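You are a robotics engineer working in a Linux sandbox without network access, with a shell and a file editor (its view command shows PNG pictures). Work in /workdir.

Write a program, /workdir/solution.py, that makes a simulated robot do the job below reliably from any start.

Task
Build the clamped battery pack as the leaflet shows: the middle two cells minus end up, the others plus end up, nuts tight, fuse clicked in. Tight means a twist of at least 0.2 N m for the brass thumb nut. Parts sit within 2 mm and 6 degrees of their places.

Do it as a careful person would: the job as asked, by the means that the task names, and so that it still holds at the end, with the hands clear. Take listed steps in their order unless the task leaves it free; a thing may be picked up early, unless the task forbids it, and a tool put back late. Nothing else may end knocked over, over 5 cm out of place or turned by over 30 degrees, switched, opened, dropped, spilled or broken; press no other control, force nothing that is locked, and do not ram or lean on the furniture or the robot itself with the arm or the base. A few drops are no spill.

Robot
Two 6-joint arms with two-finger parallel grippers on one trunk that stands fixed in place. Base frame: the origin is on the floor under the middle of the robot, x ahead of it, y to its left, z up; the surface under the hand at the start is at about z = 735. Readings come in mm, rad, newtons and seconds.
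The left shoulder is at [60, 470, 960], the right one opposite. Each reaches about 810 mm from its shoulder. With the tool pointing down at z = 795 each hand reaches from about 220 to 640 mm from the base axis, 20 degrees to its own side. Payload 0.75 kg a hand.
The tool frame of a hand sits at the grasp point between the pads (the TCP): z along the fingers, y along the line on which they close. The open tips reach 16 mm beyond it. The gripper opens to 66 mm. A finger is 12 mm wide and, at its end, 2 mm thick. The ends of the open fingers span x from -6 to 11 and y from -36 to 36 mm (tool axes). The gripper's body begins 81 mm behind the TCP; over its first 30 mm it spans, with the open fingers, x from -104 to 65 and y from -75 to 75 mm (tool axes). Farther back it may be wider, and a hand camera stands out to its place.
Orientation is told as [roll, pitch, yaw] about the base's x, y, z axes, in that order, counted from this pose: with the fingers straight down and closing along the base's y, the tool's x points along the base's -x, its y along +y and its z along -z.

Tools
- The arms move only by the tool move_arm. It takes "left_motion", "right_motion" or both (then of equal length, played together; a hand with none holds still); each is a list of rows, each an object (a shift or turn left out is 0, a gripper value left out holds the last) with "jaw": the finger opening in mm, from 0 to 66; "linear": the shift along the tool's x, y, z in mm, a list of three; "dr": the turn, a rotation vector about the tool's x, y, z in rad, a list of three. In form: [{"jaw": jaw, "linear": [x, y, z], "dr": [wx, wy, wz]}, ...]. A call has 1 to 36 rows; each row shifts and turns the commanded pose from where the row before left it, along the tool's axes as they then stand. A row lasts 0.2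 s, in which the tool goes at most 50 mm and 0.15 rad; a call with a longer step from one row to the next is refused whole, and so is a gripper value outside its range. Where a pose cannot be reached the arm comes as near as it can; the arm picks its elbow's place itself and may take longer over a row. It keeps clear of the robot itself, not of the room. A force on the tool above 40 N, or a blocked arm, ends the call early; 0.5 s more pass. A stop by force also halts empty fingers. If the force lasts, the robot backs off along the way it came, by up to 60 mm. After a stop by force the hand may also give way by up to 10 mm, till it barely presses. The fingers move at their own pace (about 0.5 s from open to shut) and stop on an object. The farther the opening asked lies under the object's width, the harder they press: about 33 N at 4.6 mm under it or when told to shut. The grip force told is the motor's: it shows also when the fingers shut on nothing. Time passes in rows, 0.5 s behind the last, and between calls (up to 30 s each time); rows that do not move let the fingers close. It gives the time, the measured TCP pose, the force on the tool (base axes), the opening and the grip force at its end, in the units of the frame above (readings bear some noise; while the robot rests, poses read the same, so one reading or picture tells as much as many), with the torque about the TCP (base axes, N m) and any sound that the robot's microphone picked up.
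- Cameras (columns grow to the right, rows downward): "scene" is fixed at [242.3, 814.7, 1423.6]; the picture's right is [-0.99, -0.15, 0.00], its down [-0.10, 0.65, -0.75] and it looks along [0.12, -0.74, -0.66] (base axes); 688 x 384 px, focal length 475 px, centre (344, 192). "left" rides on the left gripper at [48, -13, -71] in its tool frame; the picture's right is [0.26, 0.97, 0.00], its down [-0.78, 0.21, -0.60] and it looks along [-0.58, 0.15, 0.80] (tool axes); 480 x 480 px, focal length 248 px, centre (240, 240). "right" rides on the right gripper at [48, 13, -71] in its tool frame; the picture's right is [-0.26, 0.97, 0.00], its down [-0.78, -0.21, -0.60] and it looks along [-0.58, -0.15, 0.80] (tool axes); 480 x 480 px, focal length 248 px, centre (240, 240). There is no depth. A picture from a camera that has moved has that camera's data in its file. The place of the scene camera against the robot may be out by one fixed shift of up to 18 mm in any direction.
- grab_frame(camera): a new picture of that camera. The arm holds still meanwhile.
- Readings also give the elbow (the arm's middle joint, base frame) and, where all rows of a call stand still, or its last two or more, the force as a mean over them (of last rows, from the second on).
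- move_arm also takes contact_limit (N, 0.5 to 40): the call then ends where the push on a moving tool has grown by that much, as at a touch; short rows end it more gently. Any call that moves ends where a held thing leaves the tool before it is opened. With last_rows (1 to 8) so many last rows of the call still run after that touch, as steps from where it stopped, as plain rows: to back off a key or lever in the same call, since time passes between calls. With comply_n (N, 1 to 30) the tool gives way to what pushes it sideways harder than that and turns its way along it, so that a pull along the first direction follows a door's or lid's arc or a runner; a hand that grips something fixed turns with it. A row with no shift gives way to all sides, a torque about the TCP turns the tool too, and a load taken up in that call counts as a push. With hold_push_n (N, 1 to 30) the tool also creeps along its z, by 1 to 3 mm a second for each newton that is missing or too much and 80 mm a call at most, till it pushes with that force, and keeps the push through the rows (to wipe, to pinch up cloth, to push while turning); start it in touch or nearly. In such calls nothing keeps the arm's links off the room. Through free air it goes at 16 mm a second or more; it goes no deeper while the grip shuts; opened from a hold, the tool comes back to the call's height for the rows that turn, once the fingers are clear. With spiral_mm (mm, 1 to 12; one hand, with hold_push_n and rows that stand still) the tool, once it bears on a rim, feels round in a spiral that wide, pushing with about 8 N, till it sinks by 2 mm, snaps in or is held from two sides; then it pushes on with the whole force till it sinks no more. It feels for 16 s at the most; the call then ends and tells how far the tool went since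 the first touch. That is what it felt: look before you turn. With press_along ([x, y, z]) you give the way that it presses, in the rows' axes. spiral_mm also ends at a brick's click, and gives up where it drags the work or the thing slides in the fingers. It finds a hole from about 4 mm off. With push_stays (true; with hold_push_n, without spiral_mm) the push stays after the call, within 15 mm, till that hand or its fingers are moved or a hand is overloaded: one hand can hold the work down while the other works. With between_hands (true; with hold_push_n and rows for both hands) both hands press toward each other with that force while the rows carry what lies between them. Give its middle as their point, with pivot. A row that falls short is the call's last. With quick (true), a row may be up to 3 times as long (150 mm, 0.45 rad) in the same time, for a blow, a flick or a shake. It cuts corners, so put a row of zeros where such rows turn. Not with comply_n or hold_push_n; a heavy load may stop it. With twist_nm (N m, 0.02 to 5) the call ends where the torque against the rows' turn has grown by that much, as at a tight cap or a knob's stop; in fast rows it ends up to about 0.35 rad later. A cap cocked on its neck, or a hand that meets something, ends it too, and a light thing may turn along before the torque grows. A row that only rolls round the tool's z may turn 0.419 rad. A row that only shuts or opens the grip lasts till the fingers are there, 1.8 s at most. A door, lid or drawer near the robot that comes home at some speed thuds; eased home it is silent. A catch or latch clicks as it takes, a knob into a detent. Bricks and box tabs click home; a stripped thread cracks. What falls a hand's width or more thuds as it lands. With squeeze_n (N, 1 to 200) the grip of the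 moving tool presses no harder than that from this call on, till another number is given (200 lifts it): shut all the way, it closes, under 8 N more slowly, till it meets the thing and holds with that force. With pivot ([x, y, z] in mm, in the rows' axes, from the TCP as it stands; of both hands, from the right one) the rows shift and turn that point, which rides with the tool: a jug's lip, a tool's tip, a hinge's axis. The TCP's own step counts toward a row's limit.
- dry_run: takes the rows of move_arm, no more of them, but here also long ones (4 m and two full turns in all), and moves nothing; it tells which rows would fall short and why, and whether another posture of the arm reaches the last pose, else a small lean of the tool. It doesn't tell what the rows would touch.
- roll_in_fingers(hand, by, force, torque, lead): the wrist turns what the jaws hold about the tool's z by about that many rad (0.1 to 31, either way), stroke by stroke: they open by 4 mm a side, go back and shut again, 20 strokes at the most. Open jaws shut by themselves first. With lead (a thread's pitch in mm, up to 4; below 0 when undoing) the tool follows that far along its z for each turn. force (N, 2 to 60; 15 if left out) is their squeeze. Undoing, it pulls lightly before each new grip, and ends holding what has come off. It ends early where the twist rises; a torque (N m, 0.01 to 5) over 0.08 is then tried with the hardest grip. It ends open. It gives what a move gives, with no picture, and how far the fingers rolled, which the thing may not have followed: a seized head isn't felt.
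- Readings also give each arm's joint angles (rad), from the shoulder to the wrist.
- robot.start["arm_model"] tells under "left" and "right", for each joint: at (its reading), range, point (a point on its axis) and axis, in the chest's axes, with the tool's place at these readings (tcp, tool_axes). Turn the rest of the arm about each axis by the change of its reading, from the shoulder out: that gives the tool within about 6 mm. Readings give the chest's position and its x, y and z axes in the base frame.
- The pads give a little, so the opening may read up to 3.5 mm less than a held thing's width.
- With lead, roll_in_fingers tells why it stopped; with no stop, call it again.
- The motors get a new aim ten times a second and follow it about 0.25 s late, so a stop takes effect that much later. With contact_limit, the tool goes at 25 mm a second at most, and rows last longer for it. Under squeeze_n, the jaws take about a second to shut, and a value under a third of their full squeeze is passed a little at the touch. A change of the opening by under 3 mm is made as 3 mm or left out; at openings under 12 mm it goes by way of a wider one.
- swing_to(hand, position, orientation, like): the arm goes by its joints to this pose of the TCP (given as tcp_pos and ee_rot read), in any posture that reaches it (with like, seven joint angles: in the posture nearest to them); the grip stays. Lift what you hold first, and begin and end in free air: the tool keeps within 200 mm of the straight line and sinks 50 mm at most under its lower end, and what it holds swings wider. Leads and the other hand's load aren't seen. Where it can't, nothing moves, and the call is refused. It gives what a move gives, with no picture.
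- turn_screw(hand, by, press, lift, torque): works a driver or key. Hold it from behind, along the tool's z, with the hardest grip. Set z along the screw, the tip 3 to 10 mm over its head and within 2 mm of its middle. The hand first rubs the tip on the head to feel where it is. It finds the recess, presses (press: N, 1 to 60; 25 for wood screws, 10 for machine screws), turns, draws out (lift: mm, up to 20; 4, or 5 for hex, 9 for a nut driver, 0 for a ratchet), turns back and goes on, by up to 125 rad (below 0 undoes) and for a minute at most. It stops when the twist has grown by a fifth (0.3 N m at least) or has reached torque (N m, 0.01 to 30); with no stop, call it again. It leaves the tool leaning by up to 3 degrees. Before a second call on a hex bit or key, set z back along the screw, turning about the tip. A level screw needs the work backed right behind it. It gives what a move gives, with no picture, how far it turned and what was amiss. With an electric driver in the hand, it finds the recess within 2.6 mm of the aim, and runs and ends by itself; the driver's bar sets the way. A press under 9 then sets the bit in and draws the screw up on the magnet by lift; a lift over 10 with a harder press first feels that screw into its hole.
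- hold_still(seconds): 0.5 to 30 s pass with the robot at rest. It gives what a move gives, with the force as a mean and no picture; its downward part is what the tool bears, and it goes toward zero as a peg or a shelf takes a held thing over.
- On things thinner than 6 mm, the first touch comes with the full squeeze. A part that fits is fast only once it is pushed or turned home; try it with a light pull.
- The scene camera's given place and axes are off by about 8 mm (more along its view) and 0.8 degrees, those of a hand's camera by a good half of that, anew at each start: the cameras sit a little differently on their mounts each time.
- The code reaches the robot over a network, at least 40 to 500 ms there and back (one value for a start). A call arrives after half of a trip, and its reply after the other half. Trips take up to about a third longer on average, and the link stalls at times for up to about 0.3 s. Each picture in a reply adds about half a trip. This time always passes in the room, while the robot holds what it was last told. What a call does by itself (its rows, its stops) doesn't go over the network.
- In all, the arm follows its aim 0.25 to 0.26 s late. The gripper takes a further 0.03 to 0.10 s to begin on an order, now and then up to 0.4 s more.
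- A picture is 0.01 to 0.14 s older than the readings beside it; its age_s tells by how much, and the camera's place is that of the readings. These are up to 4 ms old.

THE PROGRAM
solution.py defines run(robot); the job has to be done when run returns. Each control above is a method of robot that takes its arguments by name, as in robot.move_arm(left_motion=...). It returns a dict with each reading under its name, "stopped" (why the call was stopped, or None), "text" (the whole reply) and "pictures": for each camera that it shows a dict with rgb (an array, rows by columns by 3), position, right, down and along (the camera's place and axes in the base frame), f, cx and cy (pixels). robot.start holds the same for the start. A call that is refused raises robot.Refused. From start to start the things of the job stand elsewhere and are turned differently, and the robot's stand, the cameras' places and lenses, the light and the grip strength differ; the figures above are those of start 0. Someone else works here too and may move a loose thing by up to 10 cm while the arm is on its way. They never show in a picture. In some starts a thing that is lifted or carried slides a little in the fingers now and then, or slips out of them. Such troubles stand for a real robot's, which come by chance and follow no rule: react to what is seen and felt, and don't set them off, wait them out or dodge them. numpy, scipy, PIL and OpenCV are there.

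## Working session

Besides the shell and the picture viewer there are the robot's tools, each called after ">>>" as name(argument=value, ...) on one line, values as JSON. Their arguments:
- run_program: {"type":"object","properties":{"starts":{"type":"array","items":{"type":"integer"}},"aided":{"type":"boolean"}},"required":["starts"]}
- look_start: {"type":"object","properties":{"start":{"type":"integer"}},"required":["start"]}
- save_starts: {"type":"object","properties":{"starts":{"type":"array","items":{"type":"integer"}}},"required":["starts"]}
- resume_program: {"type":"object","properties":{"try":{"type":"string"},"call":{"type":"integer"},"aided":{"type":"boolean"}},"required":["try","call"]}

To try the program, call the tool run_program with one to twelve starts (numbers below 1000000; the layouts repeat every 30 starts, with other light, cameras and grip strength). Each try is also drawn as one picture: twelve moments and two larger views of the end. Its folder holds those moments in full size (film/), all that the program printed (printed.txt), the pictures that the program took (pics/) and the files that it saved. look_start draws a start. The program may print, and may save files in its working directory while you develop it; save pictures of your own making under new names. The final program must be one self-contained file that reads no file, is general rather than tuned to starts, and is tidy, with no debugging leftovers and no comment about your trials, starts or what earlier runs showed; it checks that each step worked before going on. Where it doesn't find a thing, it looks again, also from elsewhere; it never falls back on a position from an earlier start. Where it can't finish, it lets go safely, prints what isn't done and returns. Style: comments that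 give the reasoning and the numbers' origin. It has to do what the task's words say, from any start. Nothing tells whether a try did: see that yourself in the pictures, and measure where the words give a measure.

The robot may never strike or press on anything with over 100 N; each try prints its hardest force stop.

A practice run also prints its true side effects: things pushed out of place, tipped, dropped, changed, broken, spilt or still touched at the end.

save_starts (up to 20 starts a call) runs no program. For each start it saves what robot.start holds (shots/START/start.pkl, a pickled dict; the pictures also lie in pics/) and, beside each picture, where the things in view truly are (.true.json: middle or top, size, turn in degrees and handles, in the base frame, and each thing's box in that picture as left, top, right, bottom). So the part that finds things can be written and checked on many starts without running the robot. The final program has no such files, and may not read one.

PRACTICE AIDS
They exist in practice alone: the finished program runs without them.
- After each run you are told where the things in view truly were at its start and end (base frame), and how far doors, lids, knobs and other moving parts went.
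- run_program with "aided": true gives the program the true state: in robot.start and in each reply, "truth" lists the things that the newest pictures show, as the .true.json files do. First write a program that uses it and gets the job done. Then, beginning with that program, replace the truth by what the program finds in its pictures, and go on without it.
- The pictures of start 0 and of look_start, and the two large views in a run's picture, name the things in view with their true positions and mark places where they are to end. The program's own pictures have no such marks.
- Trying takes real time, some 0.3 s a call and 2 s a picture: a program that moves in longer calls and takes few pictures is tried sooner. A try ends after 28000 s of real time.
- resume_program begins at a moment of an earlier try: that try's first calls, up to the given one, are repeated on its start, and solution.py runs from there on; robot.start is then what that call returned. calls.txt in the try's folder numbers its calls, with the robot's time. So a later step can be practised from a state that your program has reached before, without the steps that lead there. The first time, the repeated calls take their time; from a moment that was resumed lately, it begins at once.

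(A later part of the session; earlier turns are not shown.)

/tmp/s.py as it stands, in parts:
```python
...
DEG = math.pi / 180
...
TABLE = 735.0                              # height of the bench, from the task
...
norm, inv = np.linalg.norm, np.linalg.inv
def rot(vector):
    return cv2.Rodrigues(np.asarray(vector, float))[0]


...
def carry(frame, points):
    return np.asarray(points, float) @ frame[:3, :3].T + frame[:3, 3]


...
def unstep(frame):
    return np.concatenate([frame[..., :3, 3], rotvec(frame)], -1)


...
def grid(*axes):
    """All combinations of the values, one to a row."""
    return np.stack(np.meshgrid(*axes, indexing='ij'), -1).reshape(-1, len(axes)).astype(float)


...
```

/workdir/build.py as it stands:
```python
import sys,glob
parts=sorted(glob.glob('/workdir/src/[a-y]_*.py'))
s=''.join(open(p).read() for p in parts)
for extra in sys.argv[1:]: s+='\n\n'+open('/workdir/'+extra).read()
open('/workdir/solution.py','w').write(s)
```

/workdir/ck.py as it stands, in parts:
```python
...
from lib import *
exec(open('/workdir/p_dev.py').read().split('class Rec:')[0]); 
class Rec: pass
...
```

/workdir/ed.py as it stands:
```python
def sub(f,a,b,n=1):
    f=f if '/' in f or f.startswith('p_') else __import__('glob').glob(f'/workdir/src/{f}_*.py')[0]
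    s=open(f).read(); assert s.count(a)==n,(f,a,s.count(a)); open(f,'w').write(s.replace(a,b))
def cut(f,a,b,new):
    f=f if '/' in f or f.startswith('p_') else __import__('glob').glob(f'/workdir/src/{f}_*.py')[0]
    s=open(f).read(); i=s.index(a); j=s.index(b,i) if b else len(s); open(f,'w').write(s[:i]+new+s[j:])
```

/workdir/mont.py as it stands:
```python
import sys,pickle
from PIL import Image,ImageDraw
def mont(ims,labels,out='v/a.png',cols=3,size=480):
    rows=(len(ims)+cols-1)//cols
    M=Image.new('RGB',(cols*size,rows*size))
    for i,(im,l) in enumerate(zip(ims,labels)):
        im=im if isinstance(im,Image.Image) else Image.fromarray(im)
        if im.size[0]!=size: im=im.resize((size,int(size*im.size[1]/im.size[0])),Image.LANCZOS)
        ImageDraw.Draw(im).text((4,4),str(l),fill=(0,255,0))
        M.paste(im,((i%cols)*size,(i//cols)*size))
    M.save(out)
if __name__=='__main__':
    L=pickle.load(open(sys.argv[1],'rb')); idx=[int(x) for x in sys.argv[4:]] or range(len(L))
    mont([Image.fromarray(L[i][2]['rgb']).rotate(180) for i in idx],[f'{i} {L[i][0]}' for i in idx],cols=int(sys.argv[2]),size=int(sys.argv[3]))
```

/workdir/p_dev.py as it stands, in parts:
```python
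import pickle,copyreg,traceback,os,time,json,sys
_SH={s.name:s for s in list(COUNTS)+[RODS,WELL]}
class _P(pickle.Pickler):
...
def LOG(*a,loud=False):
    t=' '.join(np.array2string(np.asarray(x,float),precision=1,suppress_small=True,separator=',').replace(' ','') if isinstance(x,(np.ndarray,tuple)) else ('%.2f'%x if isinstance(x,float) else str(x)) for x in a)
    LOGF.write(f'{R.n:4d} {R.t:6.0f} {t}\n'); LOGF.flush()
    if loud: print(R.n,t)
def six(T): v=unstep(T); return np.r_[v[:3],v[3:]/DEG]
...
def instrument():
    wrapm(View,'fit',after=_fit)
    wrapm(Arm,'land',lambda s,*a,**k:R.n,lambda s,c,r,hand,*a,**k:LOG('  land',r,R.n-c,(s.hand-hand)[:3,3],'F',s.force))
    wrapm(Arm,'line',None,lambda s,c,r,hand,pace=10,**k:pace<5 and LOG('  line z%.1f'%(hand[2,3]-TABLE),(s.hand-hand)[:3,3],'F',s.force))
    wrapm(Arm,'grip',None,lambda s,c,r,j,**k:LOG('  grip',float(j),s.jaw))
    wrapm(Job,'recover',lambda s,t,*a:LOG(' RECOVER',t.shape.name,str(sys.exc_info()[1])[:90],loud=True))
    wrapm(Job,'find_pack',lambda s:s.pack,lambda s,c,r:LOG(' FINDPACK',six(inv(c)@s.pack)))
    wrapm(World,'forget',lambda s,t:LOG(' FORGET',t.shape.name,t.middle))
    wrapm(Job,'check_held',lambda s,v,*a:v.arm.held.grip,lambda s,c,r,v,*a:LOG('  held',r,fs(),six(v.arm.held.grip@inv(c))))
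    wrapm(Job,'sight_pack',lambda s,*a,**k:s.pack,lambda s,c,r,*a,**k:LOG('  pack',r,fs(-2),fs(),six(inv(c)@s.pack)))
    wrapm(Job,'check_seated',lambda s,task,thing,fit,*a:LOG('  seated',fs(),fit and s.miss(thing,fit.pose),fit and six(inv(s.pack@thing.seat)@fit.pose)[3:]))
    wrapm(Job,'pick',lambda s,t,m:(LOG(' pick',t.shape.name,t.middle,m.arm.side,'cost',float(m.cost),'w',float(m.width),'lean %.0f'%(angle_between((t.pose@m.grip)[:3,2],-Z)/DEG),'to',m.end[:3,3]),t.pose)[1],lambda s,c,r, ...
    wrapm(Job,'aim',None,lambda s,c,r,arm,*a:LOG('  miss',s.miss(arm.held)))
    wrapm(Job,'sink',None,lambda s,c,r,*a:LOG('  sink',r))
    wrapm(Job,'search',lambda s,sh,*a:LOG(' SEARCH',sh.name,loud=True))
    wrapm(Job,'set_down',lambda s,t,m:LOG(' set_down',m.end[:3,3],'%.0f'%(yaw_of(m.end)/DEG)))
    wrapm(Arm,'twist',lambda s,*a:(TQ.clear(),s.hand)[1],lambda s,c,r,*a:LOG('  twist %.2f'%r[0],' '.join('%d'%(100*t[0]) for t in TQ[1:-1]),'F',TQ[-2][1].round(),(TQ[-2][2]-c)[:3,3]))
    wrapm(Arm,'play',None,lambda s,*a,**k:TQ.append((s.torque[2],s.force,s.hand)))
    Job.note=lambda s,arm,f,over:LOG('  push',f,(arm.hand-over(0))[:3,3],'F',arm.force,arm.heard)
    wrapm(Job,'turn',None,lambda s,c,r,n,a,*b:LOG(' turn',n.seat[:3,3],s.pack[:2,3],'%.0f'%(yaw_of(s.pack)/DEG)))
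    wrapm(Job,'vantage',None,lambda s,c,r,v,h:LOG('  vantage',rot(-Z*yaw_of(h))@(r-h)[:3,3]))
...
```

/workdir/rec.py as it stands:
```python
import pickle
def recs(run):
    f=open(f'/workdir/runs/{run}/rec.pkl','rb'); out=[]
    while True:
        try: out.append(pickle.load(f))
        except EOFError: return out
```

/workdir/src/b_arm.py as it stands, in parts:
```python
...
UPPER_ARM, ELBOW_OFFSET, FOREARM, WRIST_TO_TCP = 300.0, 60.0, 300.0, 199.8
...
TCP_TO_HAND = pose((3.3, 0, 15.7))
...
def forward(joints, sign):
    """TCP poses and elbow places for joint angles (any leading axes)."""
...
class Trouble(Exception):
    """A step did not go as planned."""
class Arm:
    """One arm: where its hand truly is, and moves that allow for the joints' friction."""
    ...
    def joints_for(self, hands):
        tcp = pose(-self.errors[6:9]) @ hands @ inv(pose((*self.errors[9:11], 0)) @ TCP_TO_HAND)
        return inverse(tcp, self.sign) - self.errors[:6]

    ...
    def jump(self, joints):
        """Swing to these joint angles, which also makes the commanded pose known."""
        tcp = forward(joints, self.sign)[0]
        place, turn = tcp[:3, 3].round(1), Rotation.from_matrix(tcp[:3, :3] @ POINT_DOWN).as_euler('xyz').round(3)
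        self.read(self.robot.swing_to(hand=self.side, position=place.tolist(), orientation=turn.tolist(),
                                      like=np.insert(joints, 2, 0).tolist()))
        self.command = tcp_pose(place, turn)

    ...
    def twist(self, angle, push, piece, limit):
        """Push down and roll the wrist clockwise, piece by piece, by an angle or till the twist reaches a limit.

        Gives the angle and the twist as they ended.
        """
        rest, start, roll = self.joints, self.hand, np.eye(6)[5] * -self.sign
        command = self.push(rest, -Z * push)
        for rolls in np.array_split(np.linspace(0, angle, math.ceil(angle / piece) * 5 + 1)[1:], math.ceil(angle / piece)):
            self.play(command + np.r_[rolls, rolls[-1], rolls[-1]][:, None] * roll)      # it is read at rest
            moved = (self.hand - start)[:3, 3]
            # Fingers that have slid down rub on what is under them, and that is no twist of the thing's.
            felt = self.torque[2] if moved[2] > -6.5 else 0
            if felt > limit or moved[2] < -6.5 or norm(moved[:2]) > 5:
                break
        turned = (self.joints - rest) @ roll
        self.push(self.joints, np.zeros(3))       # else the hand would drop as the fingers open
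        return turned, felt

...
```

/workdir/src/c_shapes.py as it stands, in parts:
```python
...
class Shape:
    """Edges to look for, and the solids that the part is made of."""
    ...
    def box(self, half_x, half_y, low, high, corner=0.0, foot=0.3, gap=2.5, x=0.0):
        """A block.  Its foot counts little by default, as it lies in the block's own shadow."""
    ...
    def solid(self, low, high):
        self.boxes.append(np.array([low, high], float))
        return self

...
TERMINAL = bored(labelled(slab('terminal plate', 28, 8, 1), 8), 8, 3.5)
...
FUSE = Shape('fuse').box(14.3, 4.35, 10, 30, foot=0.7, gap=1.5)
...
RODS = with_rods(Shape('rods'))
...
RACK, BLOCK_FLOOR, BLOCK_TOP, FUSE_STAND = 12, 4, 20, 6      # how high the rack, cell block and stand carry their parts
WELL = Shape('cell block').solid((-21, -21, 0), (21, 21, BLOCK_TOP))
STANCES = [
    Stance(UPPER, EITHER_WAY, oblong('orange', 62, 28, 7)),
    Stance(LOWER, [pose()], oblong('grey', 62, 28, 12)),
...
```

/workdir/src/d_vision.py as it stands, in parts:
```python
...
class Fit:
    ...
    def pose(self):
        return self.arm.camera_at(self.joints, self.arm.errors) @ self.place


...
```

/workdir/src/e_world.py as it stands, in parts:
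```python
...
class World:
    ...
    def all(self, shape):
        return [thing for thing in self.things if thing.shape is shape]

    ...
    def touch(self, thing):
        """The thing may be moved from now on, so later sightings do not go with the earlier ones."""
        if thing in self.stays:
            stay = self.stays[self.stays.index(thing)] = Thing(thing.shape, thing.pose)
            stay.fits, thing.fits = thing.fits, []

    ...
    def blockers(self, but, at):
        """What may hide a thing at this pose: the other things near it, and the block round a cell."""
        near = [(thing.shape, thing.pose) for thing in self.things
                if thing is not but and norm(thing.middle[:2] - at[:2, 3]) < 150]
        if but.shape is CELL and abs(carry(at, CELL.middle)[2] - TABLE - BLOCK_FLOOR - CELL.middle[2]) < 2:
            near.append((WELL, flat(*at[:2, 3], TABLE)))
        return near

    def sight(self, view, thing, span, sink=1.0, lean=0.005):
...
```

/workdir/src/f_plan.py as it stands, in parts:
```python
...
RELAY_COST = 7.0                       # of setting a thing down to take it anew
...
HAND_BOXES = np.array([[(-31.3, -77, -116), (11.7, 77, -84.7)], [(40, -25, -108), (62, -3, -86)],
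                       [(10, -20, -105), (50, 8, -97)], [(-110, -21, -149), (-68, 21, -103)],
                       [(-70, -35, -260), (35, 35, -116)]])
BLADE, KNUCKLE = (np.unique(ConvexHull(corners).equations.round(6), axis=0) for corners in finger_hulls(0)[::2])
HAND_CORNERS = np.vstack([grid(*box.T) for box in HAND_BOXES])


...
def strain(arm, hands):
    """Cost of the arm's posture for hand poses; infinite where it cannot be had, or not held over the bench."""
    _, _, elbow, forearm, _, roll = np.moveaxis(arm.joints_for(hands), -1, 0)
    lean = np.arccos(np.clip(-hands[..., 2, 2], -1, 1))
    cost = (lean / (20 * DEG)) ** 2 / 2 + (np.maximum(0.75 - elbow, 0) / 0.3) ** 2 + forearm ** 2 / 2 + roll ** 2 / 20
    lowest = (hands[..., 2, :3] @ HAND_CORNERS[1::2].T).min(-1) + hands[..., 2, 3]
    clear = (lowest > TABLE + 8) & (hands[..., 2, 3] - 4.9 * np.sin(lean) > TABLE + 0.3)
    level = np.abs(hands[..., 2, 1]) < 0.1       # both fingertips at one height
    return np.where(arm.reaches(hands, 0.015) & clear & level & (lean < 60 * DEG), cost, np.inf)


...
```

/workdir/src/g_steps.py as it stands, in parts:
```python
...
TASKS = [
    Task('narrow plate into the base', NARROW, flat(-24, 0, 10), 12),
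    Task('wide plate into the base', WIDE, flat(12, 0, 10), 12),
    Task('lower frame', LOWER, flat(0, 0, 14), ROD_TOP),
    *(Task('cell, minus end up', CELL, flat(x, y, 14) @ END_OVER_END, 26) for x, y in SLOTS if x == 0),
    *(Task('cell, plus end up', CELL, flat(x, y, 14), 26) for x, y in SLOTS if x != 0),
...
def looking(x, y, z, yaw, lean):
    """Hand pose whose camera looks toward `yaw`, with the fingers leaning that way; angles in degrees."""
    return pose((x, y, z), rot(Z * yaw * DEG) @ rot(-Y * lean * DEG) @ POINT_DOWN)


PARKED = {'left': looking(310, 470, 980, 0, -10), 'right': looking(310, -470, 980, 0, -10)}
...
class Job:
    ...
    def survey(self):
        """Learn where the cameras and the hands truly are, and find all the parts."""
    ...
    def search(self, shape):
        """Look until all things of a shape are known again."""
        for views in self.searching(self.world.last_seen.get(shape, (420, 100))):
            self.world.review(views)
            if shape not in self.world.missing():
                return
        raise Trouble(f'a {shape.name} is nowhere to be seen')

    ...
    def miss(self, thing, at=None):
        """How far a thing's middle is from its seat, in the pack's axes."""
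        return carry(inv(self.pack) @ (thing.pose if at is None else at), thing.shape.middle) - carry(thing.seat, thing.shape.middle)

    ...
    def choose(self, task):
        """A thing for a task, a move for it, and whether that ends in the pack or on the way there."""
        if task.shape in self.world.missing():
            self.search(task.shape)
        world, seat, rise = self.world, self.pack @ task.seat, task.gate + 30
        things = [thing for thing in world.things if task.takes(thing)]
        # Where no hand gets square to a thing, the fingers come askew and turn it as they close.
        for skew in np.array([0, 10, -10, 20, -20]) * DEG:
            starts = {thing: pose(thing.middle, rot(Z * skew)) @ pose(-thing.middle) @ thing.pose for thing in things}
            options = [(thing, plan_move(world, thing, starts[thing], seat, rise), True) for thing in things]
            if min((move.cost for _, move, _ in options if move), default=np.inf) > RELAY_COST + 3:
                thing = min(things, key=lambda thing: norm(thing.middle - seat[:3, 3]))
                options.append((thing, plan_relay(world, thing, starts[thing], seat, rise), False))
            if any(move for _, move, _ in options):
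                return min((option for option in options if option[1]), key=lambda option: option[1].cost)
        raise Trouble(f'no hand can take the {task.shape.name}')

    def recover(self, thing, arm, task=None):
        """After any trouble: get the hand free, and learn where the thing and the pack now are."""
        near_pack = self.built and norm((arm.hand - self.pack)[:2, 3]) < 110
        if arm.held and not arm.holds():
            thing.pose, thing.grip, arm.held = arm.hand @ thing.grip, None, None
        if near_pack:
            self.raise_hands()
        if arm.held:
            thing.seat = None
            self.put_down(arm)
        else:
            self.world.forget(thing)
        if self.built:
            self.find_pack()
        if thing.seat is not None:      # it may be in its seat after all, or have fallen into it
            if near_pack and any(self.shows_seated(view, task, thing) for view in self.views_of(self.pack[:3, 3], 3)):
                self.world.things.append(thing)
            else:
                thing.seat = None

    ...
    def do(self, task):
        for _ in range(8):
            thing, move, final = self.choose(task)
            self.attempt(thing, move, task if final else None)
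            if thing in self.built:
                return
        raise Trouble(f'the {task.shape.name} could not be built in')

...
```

```bash
cd /workdir && export OMP_NUM_THREADS=1 OPENBLAS_NUM_THREADS=1; ls runs/030_start6 runs/030_start6/film | head -50; python3 - <<'E'
from lib import *
for q in ([1.415, 0.874, 1.124, -1.073, 1.051, -1.344],[1.468, 0.887, 1.18, -1.585, 1.175, -0.981]):
    T,e=forward(np.array(q),-1); w=T[:3,3]-WRIST_TO_TCP*T[:3,2]; print(T[:3,3],w,e); c=carry(T@TCP_TO_HAND,HAND_CORNERS*(1,-1,1)); print(c[np.argsort(c[:,0])[:4]])
E
```

```text
runs/030_start6:
calls.txt
ck15.pkl
ck16.pkl
ck17.pkl
ck18.pkl
film
film.png
log.txt
pics
printed.txt
rec.pkl
solution.py

runs/030_start6/film:
00_990s.png
01_1099s.png
02_1285s.png
03_1424s.png
04_1581s.png
05_1756s.png
06_2058s.png
07_2284s.png
08_2533s.png
09_2813s.png
10_3284s.png
11_3531s.png
[303.2518237   96.7497807  865.73818941] [144.0406598   65.05496463 982.21687383] [ 101.67416131 -204.67644163 1106.51509701]
[[  64.00674638   88.0932562   955.42228811]
 [  75.69951566   19.13284398  952.64007798]
 [ 124.97220982   94.99265161 1040.63150481]
 [ 131.57100839   89.2810638   857.69481187]]
[305.26603128 111.16497616 925.81281999] [114.82506959  61.45692456 960.18417025] [  87.75319439 -200.96929108 1103.01132074]
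[[  51.27400714   89.16923259  906.8228505 ]
 [  67.4018776    21.57233963  898.42333519]
 [  71.85148481   81.32182201 1009.48728232]
 [  87.97935527   13.72492905 1001.087767  ]]
```

View /workdir/runs/030_start6/film/09_2813s.png

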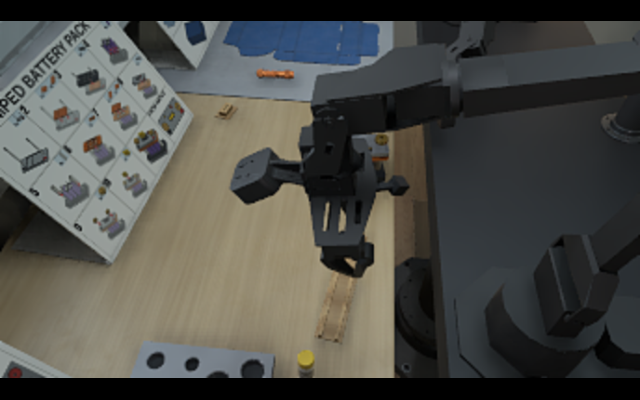

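```bash
cd /workdir && export OMP_NUM_THREADS=1 OPENBLAS_NUM_THREADS=1; cat > p_body.py <<'E'
import re
def run(robot):
    arms=[Arm(robot,'left'),Arm(robot,'right')]
    for a in arms: a.jump(a.joints_for(PARKED[a.side]))
    for a in arms[1:]:
        a.jump(a.joints_for(looking(380,-100,900,0,0)))
        for yaw,lean in((150,0),(0,0),(90,0),(0,35),(100,0)):
          for y in(-250,-100,0,100):
            out=[]
            for z in(740,780,820,860,920):
                hs=[looking(380-8*i,y,z,yaw,lean)@inv(TCP_TO_HAND) for i in range(35)]
                rows=[];c=a.command
                for h in hs:
                    m=unstep(inv(c)@h); rows.append({'linear':m[:3].tolist(),'dr':m[3:].tolist()}); c=h
                try: t=robot.dry_run(**{a.side+'_motion':rows})['text']
                except Exception as e: t=str(e)
                m=re.search(r"rows? (\d+)[^:;]*: the arm would meet the robot's body",t)
                if y==-250 and z==740 and yaw==150: print(t[:600])
                if m:
                    h=hs[int(m.group(1))-1]@TCP_TO_HAND; c=carry(h,HAND_CORNERS*(1,-1,1)); k=c[:,0].argmin()
                    out.append('%d:x%d c(%d,%d,%d)'%(z,h[0,3],*c[k]))
                else: out.append('%d:%s'%(z,re.sub(r'\s+',' ',t)[:40]))
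            print(yaw,lean,y,' | '.join(out))
E
python3 build.py p_body.py
```

```text
(no output)
```

>>> run_program(starts=[0])

```text
start 0: the program ran to its end; ended at 46 s after 103 calls; force stops 0; side effects: none; picture: runs/031_start0/film.png
truly, at the start (base frame, mm): pack base middle [447.0, 146.0, 786.0], turned -80.0 degrees; narrow copper plate middle [309.0, 413.0, 749.0], turned -99.0 degrees; wide copper plate middle [301.0, 363.0, 749.0], turned -99.0 degrees; wide copper plate middle [291.0, 296.0, 749.0], turned -99.0 degrees; narrow copper plate middle [283.0, 243.0, 749.0], turned -99.0 degrees; lower cell frame middle [411.0, 349.0, 741.0], turned -101.0 degrees; pack cell middle [296.0, -1.0, 767.0], turned -105.0 degrees; pack cell middle [362.0, -98.0, 771.0], turned -83.0 degrees; pack cell middle [325.0, -144.0, 771.0], turned -83.0 degrees; pack cell middle [357.0, -56.0, 771.0], turned -83.0 degrees; pack cell middle [320.0, -103.0, 771.0], turned -83.0 degrees; pack cell middle [367.0, -139.0, 771.0], turned -83.0 degrees; spacer sleeve middle [464.0, -44.0, 758.0], turned 15.0 degrees; spacer sleeve middle [595.0, 41.0, 758.0], turned -118.0 degrees; upper cell frame middle [534.0, 332.0, 740.0], turned -77.0 degrees; terminal plate middle [567.0, 121.0, 744.0], turned 172.0 degrees
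truly, at the end (base frame, mm): pack base middle [447.0, 146.0, 786.0], turned -80.0 degrees; narrow copper plate middle [309.0, 413.0, 749.0], turned -99.0 degrees; wide copper plate middle [301.0, 363.0, 749.0], turned -99.0 degrees; wide copper plate middle [291.0, 296.0, 749.0], turned -99.0 degrees; narrow copper plate middle [283.0, 243.0, 749.0], turned -99.0 degrees; lower cell frame middle [411.0, 349.0, 741.0], turned -101.0 degrees; pack cell middle [296.0, -1.0, 767.0], turned -105.0 degrees; pack cell middle [362.0, -98.0, 771.0], turned -83.0 degrees; pack cell middle [325.0, -144.0, 771.0], turned -83.0 degrees; pack cell middle [357.0, -56.0, 771.0], turned -83.0 degrees; pack cell middle [320.0, -103.0, 771.0], turned -83.0 degrees; pack cell middle [367.0, -139.0, 771.0], turned -83.0 degrees; spacer sleeve middle [464.0, -44.0, 758.0], turned 15.0 degrees; spacer sleeve middle [595.0, 41.0, 758.0], turned -118.0 degrees; upper cell frame middle [534.0, 332.0, 740.0], turned -77.0 degrees; terminal plate middle [567.0, 121.0, 744.0], turned 172.0 degrees
ry row is in reach | 920:every row is in reach
0 0 -100 740:x228 c(166,-75,848) | 780:x188 c(126,-75,888) | 820:x180 c(118,-75,928) | 860:every row is in reach | 920:every row is in reach
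0 0 0 740:x228 c(166,25,848) | 780:x188 c(126,25,888) | 820:x180 c(118,25,928) | 860:every row is in reach | 920:every row is in reach
0 0 100 740:right hand would fall short: row 1, 2, 3 | 780:right hand would fall short: row 1, 2, 3 | 820:right hand would fall short: row 1, 2, 3 | 860:right hand would fall short: row 1, 2, 3 | 920:right hand would fall short: row 1, 2, 3
90 0 -250 740:x244 c(167,-218,856) | 780:x228 c(151,-218,896) | 820:x212 c(135,-218,936) | 860:every row is in reach | 920:every row is in reach
90 0 -100 740:x244 c(167,-68,856) | 780:x228 c(151,-68,896) | 820:x212 c(135,-68,936) | 860:every row is in reach | 920:every row is in reach
90 0 0 740:x244 c(167,31,856) | 780:x228 c(151,31,896) | 820:x212 c(135,31,936) | 860:every row is in reach | 920:every row is in reach
90 0 100 740:right hand would fall short: row 1, 2, 3 | 780:right hand would fall short: row 1, 2, 3 | 820:right hand would fall short: row 1, 2, 3 | 860:right hand would fall short: row 1, 2, 3 | 920:right hand would fall short: row 1, 2, 3
0 35 -250 740:x276 c(98,-215,932) | 780:x276 c(98,-215,972) | 820:x196 c(18,-215,1012) | 860:every row is in reach | 920:every row is in reach
0 35 -100 740:x284 c(106,-65,932) | 780:x284 c(106,-65,972) | 820:x196 c(18,-65,1012) | 860:every row is in reach | 920:every row is in reach
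0 35 0 740:x284 c(106,35,932) | 780:x284 c(106,35,972) | 820:x196 c(18,35,1012) | 860:every row is in reach | 920:every row is in reach
0 35 100 740:right hand would fall short: row 1, 2, 3 | 780:x284 c(106,135,972) | 820:x196 c(18,135,1012) | 860:every row is in reach | 920:right hand would fall short: row 1, 2, 3
100 0 -250 740:x252 c(170,-232,856) | 780:x236 c(154,-232,896) | 820:x212 c(130,-232,936) | 860:every row is in reach | 920:every row is in reach
100 0 -100 740:x252 c(170,-82,856) | 780:x236 c(154,-82,896) | 820:x212 c(130,-82,936) | 860:every row is in reach | 920:every row is in reach
100 0 0 740:x252 c(170,17,856) | 780:x236 c(154,17,896) | 820:x212 c(130,17,936) | 860:every row is in reach | 920:every row is in reach
100 0 100 740:right hand would fall short: row 1, 2, 3 | 780:right hand would fall short: row 1, 2, 3 | 820:right hand would fall short: row 1, 2, 3 | 860:right hand would fall short: row 1, 2, 3 | 920:right hand would fall short: row 1, 2, 3
```

```bash
cd /workdir && export OMP_NUM_THREADS=1 OPENBLAS_NUM_THREADS=1; python3 - <<'E'
from ed import *
sub('f',"""    lowest = (hands[..., 2, :3] @ HAND_CORNERS[1::2].T).min(-1) + hands[..., 2, 3]
    clear = (lowest > TABLE + 8) & (hands[..., 2, 3] - 4.9 * np.sin(lean) > TABLE + 0.3)
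""","""    x, z = (hands[..., k, :].astype('f4') @ np.c_[HAND_CORNERS * (1, arm.sign, 1), np.ones(len(HAND_CORNERS))].T.astype('f4')
            for k in (0, 2))
    clear = (z > np.where(x < TRUNK[0], TRUNK[1], TABLE + 8)).all(-1) & (hands[..., 2, 3] - 4.9 * np.sin(lean) > TABLE + 0.3)
""")
sub('f',"""HAND_CORNERS = np.vstack([grid(*box.T) for box in HAND_BOXES])
""","""HAND_CORNERS = np.vstack([grid(*box.T) for box in HAND_BOXES[[0, 1, 3, 4]]])
TRUNK = 190, 885       # the robot keeps its hands off its trunk's front (x) and top (z); 15 and 30 mm are added
""")
sub('b',"""        rest, start, roll = self.joints, self.hand, np.eye(6)[5] * -self.sign
""","""        rest, roll = self.joints, np.eye(6)[5] * -self.sign
""")
sub('b',"moved = (self.hand - start)[:3, 3]","moved = np.diff(forward(np.array([rest, self.joints]), self.sign)[0][:, :3, 3], axis=0)[0]")
cut('g',"        # Where no hand gets square","    def recover",'''        nearest, options = min(things, key=lambda thing: norm(thing.middle - seat[:3, 3])), []
        least = lambda: min((move.cost for _, move, _ in options), default=np.inf)
        # Where no hand gets square to a thing, the fingers come askew and turn it as they close.
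        for skew, cost in ((0, 0), (10, 5), (-10, 5), (20, 12), (-20, 12)):
            for thing, final in [(thing, True) for thing in things] + [(nearest, False)]:
                if least() > cost + (1 if final else RELAY_COST + 3):
                    start = pose(thing.middle, rot(Z * skew * DEG)) @ pose(-thing.middle) @ thing.pose
                    move = (plan_move if final else plan_relay)(world, thing, start, seat, rise)
                    if move:
                        move.cost += cost
                        options.append((thing, move, final))
        if not options:
            raise Trouble(f'no hand can take the {task.shape.name}')
        return min(options, key=lambda option: option[1].cost)

''')
E
cat > p_fuse.py <<'E'
def dostep(job,k):
    if k==-2: return job.survey()
    if k==-1:
        t=job.world.all(TERMINAL)[0]; job.world.touch(t); t.seat=TASKS[14].seat; job.built=[t]; job.pack=t.pose@inv(t.seat); job.do(TASKS[17])
E
python3 - <<'E'
from ed import *
sub('p_dev.py',"LOG('  miss',s.miss(arm.held))","LOG('  miss',s.miss(arm.held),six(inv(s.pack@arm.held.seat)@arm.held.pose)[3:])")
E
echo '{"upto":0}' > dev.json; python3 build.py p_dev.py p_fuse.py; cat lay.py | head -30
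```

```text
import json,pickle,numpy as np
ab={'pack base':'B','narrow copper plate':'n','wide copper plate':'w','lower cell frame':'L','pack cell':'c','spacer sleeve':'s','upper cell frame':'U','terminal plate':'T'}
def things(st):
    seen={}
    for c in('scene','left','right'):
        for t in json.load(open(f'shots/{st}/pics/000_{c}.true.json'))['things']:
            seen[(t['name'],tuple(t['centre']))]=t
    return list(seen.values())
if __name__=='__main__':
  for st in range(30):
    T=things(st); s=''
    for t in T:
        n=ab.get(t['name'],t['name']); c=t['centre']
        if n=='c' and c[2]>769: continue
        if n=='w': continue
        s+=f"{n}({c[0]:.0f},{c[1]:.0f}"+(f",{t['yaw']:.0f}" if n in 'BLUT' else '')+(f" t{t['tilt']}" if t['tilt'] else '')+(f" {t['size']} z{c[2]}" if len(n)>1 else '')+") "
    C=np.array([t['centre'] for t in T if t['name']=='pack cell' and t['centre'][2]>769])
    print(st,s,'C',len(C),C.mean(0)[:2].round())
```

```bash
cd /workdir && export OMP_NUM_THREADS=1 OPENBLAS_NUM_THREADS=1; cat sh.py; python3 sh.py 030_start6 1249,1267,1285 0 0 480 3
```

```text
import sys,glob,os,cv2,numpy as np
from rec import recs
from mont import mont
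def files(run):
    d=f'/workdir/runs/{run}'; g=[r for r in recs(run) if r[1]=='grab_frame']
    p=sorted(glob.glob(d+'/pics/*.png'),key=lambda p:int(os.path.basename(p).split('_')[0])); p=[x for x in p if not os.path.basename(x).startswith('000')][-len(g):]
    return {r[0]:x for r,x in zip(g,p)}
if __name__=='__main__':
    # sh.py run n,n,n [x y side] [cols] : upright raw pictures
    F=files(sys.argv[1]); ns=[int(x) for x in sys.argv[2].split(',')]; ns=[min(F,key=lambda k:abs(k-n)) for n in ns]
    x,y,s=(int(v) for v in sys.argv[3:6]) if len(sys.argv)>5 else (0,0,480)
    cols=int(sys.argv[6]) if len(sys.argv)>6 else min(len(ns),4 if len(ns)>6 else 3); size=min(520,1500//cols)
    mont([cv2.resize(cv2.imread(F[n])[::-1,::-1,::-1][y:y+s,x:x+s],(size,size),interpolation=cv2.INTER_CUBIC) for n in ns],ns,'v/a.png',cols,size)
```

View /workdir/v/a.png

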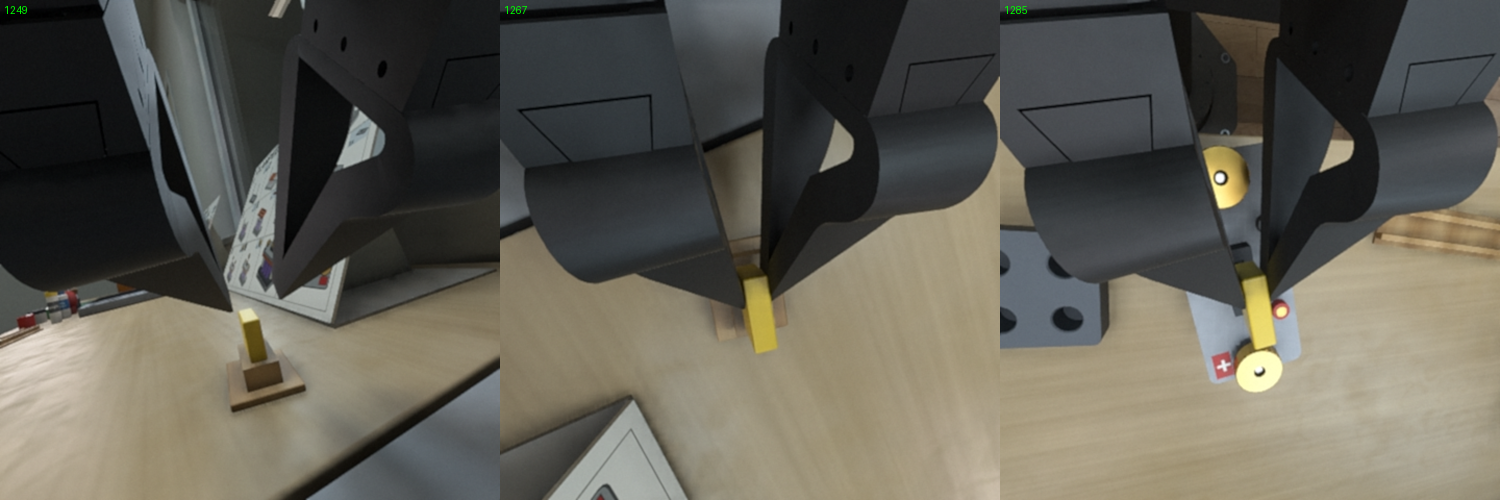

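```bash
cd /workdir && export OMP_NUM_THREADS=1 OPENBLAS_NUM_THREADS=1; python3 - <<'E'
from ed import *
sub('c',"""WELL = Shape('cell block').solid((-21, -21, 0), (21, 21, BLOCK_TOP))
""","""WELL = Shape('cell block').solid((-21, -21, 0), (21, 21, BLOCK_TOP))
STAND = Shape('fuse stand').solid((-16, -7, -FUSE_STAND), (16, 7, 9))       # in the fuse's frame
""")
sub('e',"""        return near
""","""        if but.shape is FUSE and at[2, 2] > 0.9 and abs(at[2, 3] - TABLE - FUSE_STAND) < 2:
            near.append((STAND, at))
        return near
""")
sub('e',"the other things near it, and the block round a cell.","the other things near it, and the block or stand that it is in.")
sub('p_dev.py',"[RODS,WELL]","[RODS,WELL,STAND]")
E
python3 build.py p_dev.py p_fuse.py
```

```text
(no output)
```

>>> run_program(starts=[0,1,3,4,7,8])

```text
start 0: the program ran to its end; ended at 922 s after 417 calls; force stops 0; side effects: none; picture: runs/032_start0/film.png
truly, at the start (base frame, mm): pack base middle [447.0, 146.0, 786.0], turned -80.0 degrees; narrow copper plate middle [309.0, 413.0, 749.0], turned -99.0 degrees; wide copper plate middle [301.0, 363.0, 749.0], turned -99.0 degrees; wide copper plate middle [291.0, 296.0, 749.0], turned -99.0 degrees; narrow copper plate middle [283.0, 243.0, 749.0], turned -99.0 degrees; lower cell frame middle [411.0, 349.0, 741.0], turned -101.0 degrees; pack cell middle [296.0, -1.0, 767.0], turned -105.0 degrees; pack cell middle [362.0, -98.0, 771.0], turned -83.0 degrees; pack cell middle [325.0, -144.0, 771.0], turned -83.0 degrees; pack cell middle [357.0, -56.0, 771.0], turned -83.0 degrees; pack cell middle [320.0, -103.0, 771.0], turned -83.0 degrees; pack cell middle [367.0, -139.0, 771.0], turned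 -83.0 degrees; spacer sleeve middle [464.0, -44.0, 758.0], turned 15.0 degrees; spacer sleeve middle [595.0, 41.0, 758.0], turned -118.0 degrees; upper cell frame middle [534.0, 332.0, 740.0], turned -77.0 degrees; terminal plate middle [567.0, 121.0, 744.0], turned 172.0 degrees
truly, at the end (base frame, mm): pack base middle [447.0, 146.0, 786.0], turned -80.0 degrees; narrow copper plate middle [309.0, 413.0, 749.0], turned -99.0 degrees; wide copper plate middle [301.0, 363.0, 749.0], turned -99.0 degrees; wide copper plate middle [291.0, 296.0, 749.0], turned -99.0 degrees; narrow copper plate middle [283.0, 243.0, 749.0], turned -99.0 degrees; lower cell frame middle [411.0, 349.0, 741.0], turned -101.0 degrees; pack cell middle [296.0, -1.0, 767.0], turned -105.0 degrees; pack cell middle [362.0, -98.0, 771.0], turned -83.0 degrees; pack cell middle [325.0, -144.0, 771.0], turned -83.0 degrees; pack cell middle [357.0, -56.0, 771.0], turned -83.0 degrees; pack cell middle [320.0, -103.0, 771.0], turned -83.0 degrees; pack cell middle [367.0, -139.0, 771.0], turned -83.0 degrees; spacer sleeve middle [454.0, -48.0, 758.0], turned 10.0 degrees; spacer sleeve middle [595.0, 41.0, 758.0], turned -118.0 degrees; upper cell frame middle [534.0, 332.0, 740.0], turned -77.0 degrees; terminal plate middle [506.0, -84.0, 756.0], turned 46.0 degrees
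62  SEARCH cell
Trouble: the fuse does not click in.
342  RECOVER fuse the fuse does not click in
417 FAIL -1 Trouble('the pack is nowhere to be seen')
calls 417 cpu 103 ['449788'] 4080364

start 1: the program ran to its end; ended at 758 s after 377 calls; force stops 0; side effects: none; picture: runs/032_start1/film.png
truly, at the start (base frame, mm): pack base middle [434.0, -117.0, 786.0], turned 9.0 degrees; narrow copper plate middle [290.0, 205.0, 749.0], turned -90.0 degrees; wide copper plate middle [290.0, 155.0, 749.0], turned -90.0 degrees; wide copper plate middle [290.0, 87.0, 749.0], turned -90.0 degrees; narrow copper plate middle [290.0, 33.0, 749.0], turned -90.0 degrees; lower cell frame middle [421.0, 156.0, 741.0], turned 75.0 degrees; pack cell middle [313.0, -244.0, 771.0], turned -100.0 degrees; pack cell middle [347.0, -293.0, 771.0], turned -100.0 degrees; pack cell middle [299.0, -327.0, 771.0], turned -100.0 degrees; pack cell middle [354.0, -251.0, 771.0], turned -100.0 degrees; pack cell middle [306.0, -286.0, 771.0], turned -100.0 degrees; pack cell middle [340.0, -334.0, 771.0], turned -100.0 degrees; spacer sleeve middle [552.0, -204.0, 758.0], turned 13.0 degrees; spacer sleeve middle [468.0, -196.0, 758.0], turned -167.0 degrees; upper cell frame middle [582.0, 50.0, 740.0], turned -67.0 degrees; terminal plate middle [606.0, -115.0, 744.0], turned -1.0 degrees
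truly, at the end (base frame, mm): pack base middle [433.0, -125.0, 786.0], turned 1.0 degrees; narrow copper plate middle [290.0, 205.0, 749.0], turned -90.0 degrees; wide copper plate middle [290.0, 155.0, 749.0], turned -90.0 degrees; wide copper plate middle [290.0, 87.0, 749.0], turned -90.0 degrees; narrow copper plate middle [290.0, 33.0, 749.0], turned -90.0 degrees; lower cell frame middle [421.0, 156.0, 741.0], turned 75.0 degrees; pack cell middle [313.0, -244.0, 771.0], turned -100.0 degrees; pack cell middle [347.0, -293.0, 771.0], turned -100.0 degrees; pack cell middle [299.0, -327.0, 771.0], turned -100.0 degrees; pack cell middle [354.0, -251.0, 771.0], turned -100.0 degrees; pack cell middle [306.0, -286.0, 771.0], turned -100.0 degrees; pack cell middle [340.0, -334.0, 771.0], turned -100.0 degrees; spacer sleeve middle [552.0, -204.0, 758.0], turned 13.0 degrees; spacer sleeve middle [468.0, -196.0, 758.0], turned -167.0 degrees; upper cell frame middle [582.0, 50.0, 740.0], turned -67.0 degrees; terminal plate middle [490.0, -18.0, 757.0], turned 68.0 degrees
62  SEARCH cell
Trouble: the fuse does not click in.
305  RECOVER fuse the fuse does not click in
377 FAIL -1 Trouble('the pack is nowhere to be seen')
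calls 377 cpu 95 ['439820'] 4080364

start 3: the program ran to its end; ended at 463 s after 307 calls; force stops 1, the hardest at 46 N; side effects: pk fuse is still touched; picture: runs/032_start3/film.png
truly, at the start (base frame, mm): pack base middle [420.0, 165.0, 786.0], turned 103.0 degrees; narrow copper plate middle [320.0, 312.0, 749.0], turned -89.0 degrees; wide copper plate middle [320.0, 262.0, 749.0], turned -89.0 degrees; wide copper plate middle [321.0, 194.0, 749.0], turned -89.0 degrees; narrow copper plate middle [322.0, 140.0, 749.0], turned -89.0 degrees; lower cell frame middle [424.0, -2.0, 741.0], turned -157.0 degrees; pack cell middle [358.0, -170.0, 771.0], turned -71.0 degrees; pack cell middle [412.0, -197.0, 771.0], turned -71.0 degrees; pack cell middle [385.0, -250.0, 771.0], turned -71.0 degrees; pack cell middle [398.0, -157.0, 771.0], turned -71.0 degrees; pack cell middle [372.0, -210.0, 771.0], turned -71.0 degrees; pack cell middle [425.0, -236.0, 771.0], turned -71.0 degrees; spacer sleeve middle [556.0, -228.0, 758.0], turned -34.0 degrees; spacer sleeve middle [398.0, -102.0, 758.0], turned -152.0 degrees; upper cell frame middle [554.0, 204.0, 740.0], turned -108.0 degrees; terminal plate middle [582.0, -4.0, 744.0], turned -48.0 degrees
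truly, at the end (base frame, mm): pack base middle [420.0, 165.0, 786.0], turned 103.0 degrees; narrow copper plate middle [320.0, 312.0, 749.0], turned -89.0 degrees; wide copper plate middle [320.0, 262.0, 749.0], turned -89.0 degrees; wide copper plate middle [321.0, 194.0, 749.0], turned -89.0 degrees; narrow copper plate middle [322.0, 140.0, 749.0], turned -89.0 degrees; lower cell frame middle [424.0, -2.0, 741.0], turned -157.0 degrees; pack cell middle [358.0, -170.0, 771.0], turned -71.0 degrees; pack cell middle [412.0, -197.0, 771.0], turned -71.0 degrees; pack cell middle [385.0, -250.0, 771.0], turned -71.0 degrees; pack cell middle [398.0, -157.0, 771.0], turned -71.0 degrees; pack cell middle [372.0, -210.0, 771.0], turned -71.0 degrees; pack cell middle [425.0, -236.0, 771.0], turned -71.0 degrees; spacer sleeve middle [556.0, -228.0, 758.0], turned -34.0 degrees; spacer sleeve middle [398.0, -102.0, 758.0], turned -152.0 degrees; upper cell frame middle [554.0, 204.0, 740.0], turned -108.0 degrees; terminal plate middle [289.0, -239.0, 774.0], turned 2.0 degrees
Trouble: the fuse does not click in.
302  RECOVER fuse the fuse does not click in
307 FAIL -1 Trouble('the right arm stopped in row 4 (right hand): the force on the tool passed its limit at 46 N (the readings are from after the stop); the commanded pose is now the measured one')
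calls 307 cpu 99 ['439172'] 4080364

start 4: the program ran to its end; ended at 524 s after 308 calls; force stops 0; side effects: pk lid on the floor; pk fuse on the floor; picture: runs/032_start4/film.png
truly, at the start (base frame, mm): pack base middle [424.0, -24.0, 786.0], turned -84.0 degrees; narrow copper plate middle [319.0, 285.0, 749.0], turned -82.0 degrees; wide copper plate middle [326.0, 236.0, 749.0], turned -82.0 degrees; wide copper plate middle [336.0, 169.0, 749.0], turned -82.0 degrees; narrow copper plate middle [344.0, 115.0, 749.0], turned -82.0 degrees; lower cell frame middle [428.0, 245.0, 741.0], turned -85.0 degrees; pack cell middle [403.0, -152.0, 771.0], turned -108.0 degrees; pack cell middle [431.0, -205.0, 771.0], turned -108.0 degrees; pack cell middle [378.0, -232.0, 771.0], turned -108.0 degrees; pack cell middle [444.0, -165.0, 771.0], turned -108.0 degrees; pack cell middle [391.0, -192.0, 771.0], turned -108.0 degrees; pack cell middle [418.0, -245.0, 771.0], turned -108.0 degrees; spacer sleeve middle [547.0, -192.0, 758.0], turned 11.0 degrees; spacer sleeve middle [293.0, -194.0, 758.0], turned -130.0 degrees; upper cell frame middle [556.0, 190.0, 740.0], turned -91.0 degrees; terminal plate middle [580.0, 40.0, 744.0], turned -116.0 degrees
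truly, at the end (base frame, mm): pack base middle [427.0, -22.0, 786.0], turned -86.0 degrees; lower cell frame middle [428.0, 245.0, 741.0], turned -85.0 degrees; pack cell middle [403.0, -152.0, 771.0], turned -108.0 degrees; pack cell middle [431.0, -205.0, 771.0], turned -108.0 degrees; pack cell middle [378.0, -232.0, 771.0], turned -108.0 degrees; pack cell middle [444.0, -165.0, 771.0], turned -108.0 degrees; pack cell middle [391.0, -192.0, 771.0], turned -108.0 degrees; pack cell middle [418.0, -245.0, 771.0], turned -108.0 degrees; spacer sleeve middle [547.0, -192.0, 758.0], turned 11.0 degrees; spacer sleeve middle [293.0, -194.0, 758.0], turned -130.0 degrees; upper cell frame middle [556.0, 190.0, 740.0], turned -91.0 degrees; terminal plate middle [99.0, -252.0, 22.0], turned 19.0 degrees; brass thumb nut middle [573.0, -93.0, 742.0], turned 1.0 degrees; brass thumb nut middle [503.0, -118.0, 742.0], turned -71.0 degrees; yellow fuse middle [103.0, -264.0, 13.0], turned 21.0 degrees; lens spray middle [365.0, 440.0, 779.0], turned -90.0 degrees
Trouble: the fuse does not click in.
305  RECOVER fuse the fuse does not click in
308 FAIL -1 Trouble('the right arm stopped in row 36 (right hand): the held thing left the tool; the commanded pose is now the measured one')
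calls 308 cpu 101 ['449464'] 4080364

start 7: the program ran to its end; ended at 495 s after 273 calls; force stops 0; side effects: pk fuse is still touched; picture: runs/032_start7/film.png
truly, at the start (base frame, mm): pack base middle [331.0, 158.0, 786.0], turned -177.0 degrees; narrow copper plate middle [315.0, 514.0, 749.0], turned -102.0 degrees; wide copper plate middle [305.0, 465.0, 749.0], turned -102.0 degrees; wide copper plate middle [291.0, 399.0, 749.0], turned -102.0 degrees; narrow copper plate middle [280.0, 346.0, 749.0], turned -102.0 degrees; lower cell frame middle [409.0, 381.0, 741.0], turned 106.0 degrees; pack cell middle [294.0, 41.0, 771.0], turned -62.0 degrees; pack cell middle [351.0, 24.0, 771.0], turned -62.0 degrees; pack cell middle [333.0, -33.0, 771.0], turned -62.0 degrees; pack cell middle [331.0, 61.0, 771.0], turned -62.0 degrees; pack cell middle [314.0, 4.0, 771.0], turned -62.0 degrees; pack cell middle [370.0, -13.0, 771.0], turned -62.0 degrees; spacer sleeve middle [429.0, 247.0, 758.0], turned 100.0 degrees; spacer sleeve middle [527.0, 139.0, 758.0], turned 87.0 degrees; upper cell frame middle [520.0, 412.0, 740.0], turned -68.0 degrees; terminal plate middle [519.0, 236.0, 744.0], turned -141.0 degrees
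truly, at the end (base frame, mm): pack base middle [331.0, 158.0, 786.0], turned -177.0 degrees; narrow copper plate middle [315.0, 514.0, 749.0], turned -102.0 degrees; wide copper plate middle [305.0, 465.0, 749.0], turned -102.0 degrees; wide copper plate middle [291.0, 399.0, 749.0], turned -102.0 degrees; narrow copper plate middle [280.0, 346.0, 749.0], turned -102.0 degrees; lower cell frame middle [409.0, 381.0, 741.0], turned 106.0 degrees; pack cell middle [351.0, 24.0, 771.0], turned -62.0 degrees; pack cell middle [333.0, -33.0, 771.0], turned -62.0 degrees; pack cell middle [370.0, -13.0, 771.0], turned -62.0 degrees; spacer sleeve middle [429.0, 247.0, 758.0], turned 100.0 degrees; spacer sleeve middle [527.0, 139.0, 758.0], turned 87.0 degrees; upper cell frame middle [520.0, 412.0, 740.0], turned -68.0 degrees; terminal plate middle [288.0, 234.0, 918.0], turned -111.0 degrees; brass thumb nut middle [518.0, 42.0, 742.0], turned 20.0 degrees; brass thumb nut middle [565.0, 27.0, 742.0], turned 68.0 degrees; yellow fuse middle [273.0, 240.0, 918.0], turned 68.0 degrees
Trouble: the fuse does not click in.
269  RECOVER fuse the fuse does not click in
273 FAIL -1 Trouble('the left arm was stopped on its way')
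calls 273 cpu 77 ['437428'] 4080364

start 8: the program ran to its end; ended at 475 s after 285 calls; force stops 0; side effects: pk fuse is still touched; picture: runs/032_start8/film.png
truly, at the start (base frame, mm): pack base middle [335.0, 66.0, 786.0], turned -166.0 degrees; narrow copper plate middle [287.0, 363.0, 749.0], turned -94.0 degrees; wide copper plate middle [284.0, 314.0, 749.0], turned -94.0 degrees; wide copper plate middle [280.0, 246.0, 749.0], turned -94.0 degrees; narrow copper plate middle [276.0, 192.0, 749.0], turned -94.0 degrees; lower cell frame middle [372.0, 223.0, 741.0], turned -97.0 degrees; pack cell middle [298.0, -85.0, 771.0], turned -80.0 degrees; pack cell middle [346.0, -119.0, 771.0], turned -80.0 degrees; pack cell middle [312.0, -167.0, 771.0], turned -80.0 degrees; pack cell middle [339.0, -77.0, 771.0], turned -80.0 degrees; pack cell middle [305.0, -126.0, 771.0], turned -80.0 degrees; pack cell middle [354.0, -160.0, 771.0], turned -80.0 degrees; spacer sleeve middle [620.0, -169.0, 758.0], turned -135.0 degrees; spacer sleeve middle [463.0, 152.0, 758.0], turned -24.0 degrees; upper cell frame middle [498.0, 286.0, 740.0], turned -119.0 degrees; terminal plate middle [507.0, 49.0, 744.0], turned 169.0 degrees
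truly, at the end (base frame, mm): pack base middle [335.0, 66.0, 786.0], turned -166.0 degrees; narrow copper plate middle [287.0, 363.0, 749.0], turned -94.0 degrees; wide copper plate middle [284.0, 314.0, 749.0], turned -94.0 degrees; wide copper plate middle [280.0, 246.0, 749.0], turned -94.0 degrees; narrow copper plate middle [276.0, 192.0, 749.0], turned -94.0 degrees; lower cell frame middle [372.0, 223.0, 741.0], turned -97.0 degrees; pack cell middle [280.0, -103.0, 771.0], turned -72.0 degrees; pack cell middle [333.0, -130.0, 771.0], turned -72.0 degrees; pack cell middle [320.0, -89.0, 771.0], turned -74.0 degrees; pack cell middle [293.0, -143.0, 771.0], turned -72.0 degrees; pack cell middle [346.0, -170.0, 771.0], turned -72.0 degrees; spacer sleeve middle [463.0, 152.0, 758.0], turned -24.0 degrees; upper cell frame middle [498.0, 286.0, 740.0], turned -119.0 degrees; terminal plate middle [303.0, -25.0, 861.0], turned -90.0 degrees; yellow fuse middle [288.0, -26.0, 862.0], turned 90.0 degrees; cell block middle [313.0, -136.0, 746.0], turned -72.0 degrees
62  SEARCH narrow plate
Trouble: the fuse does not click in.
282  RECOVER fuse the fuse does not click in
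285 FAIL -1 Trouble('the right arm was stopped on its way')
calls 285 cpu 90 ['438460'] 4080364
```

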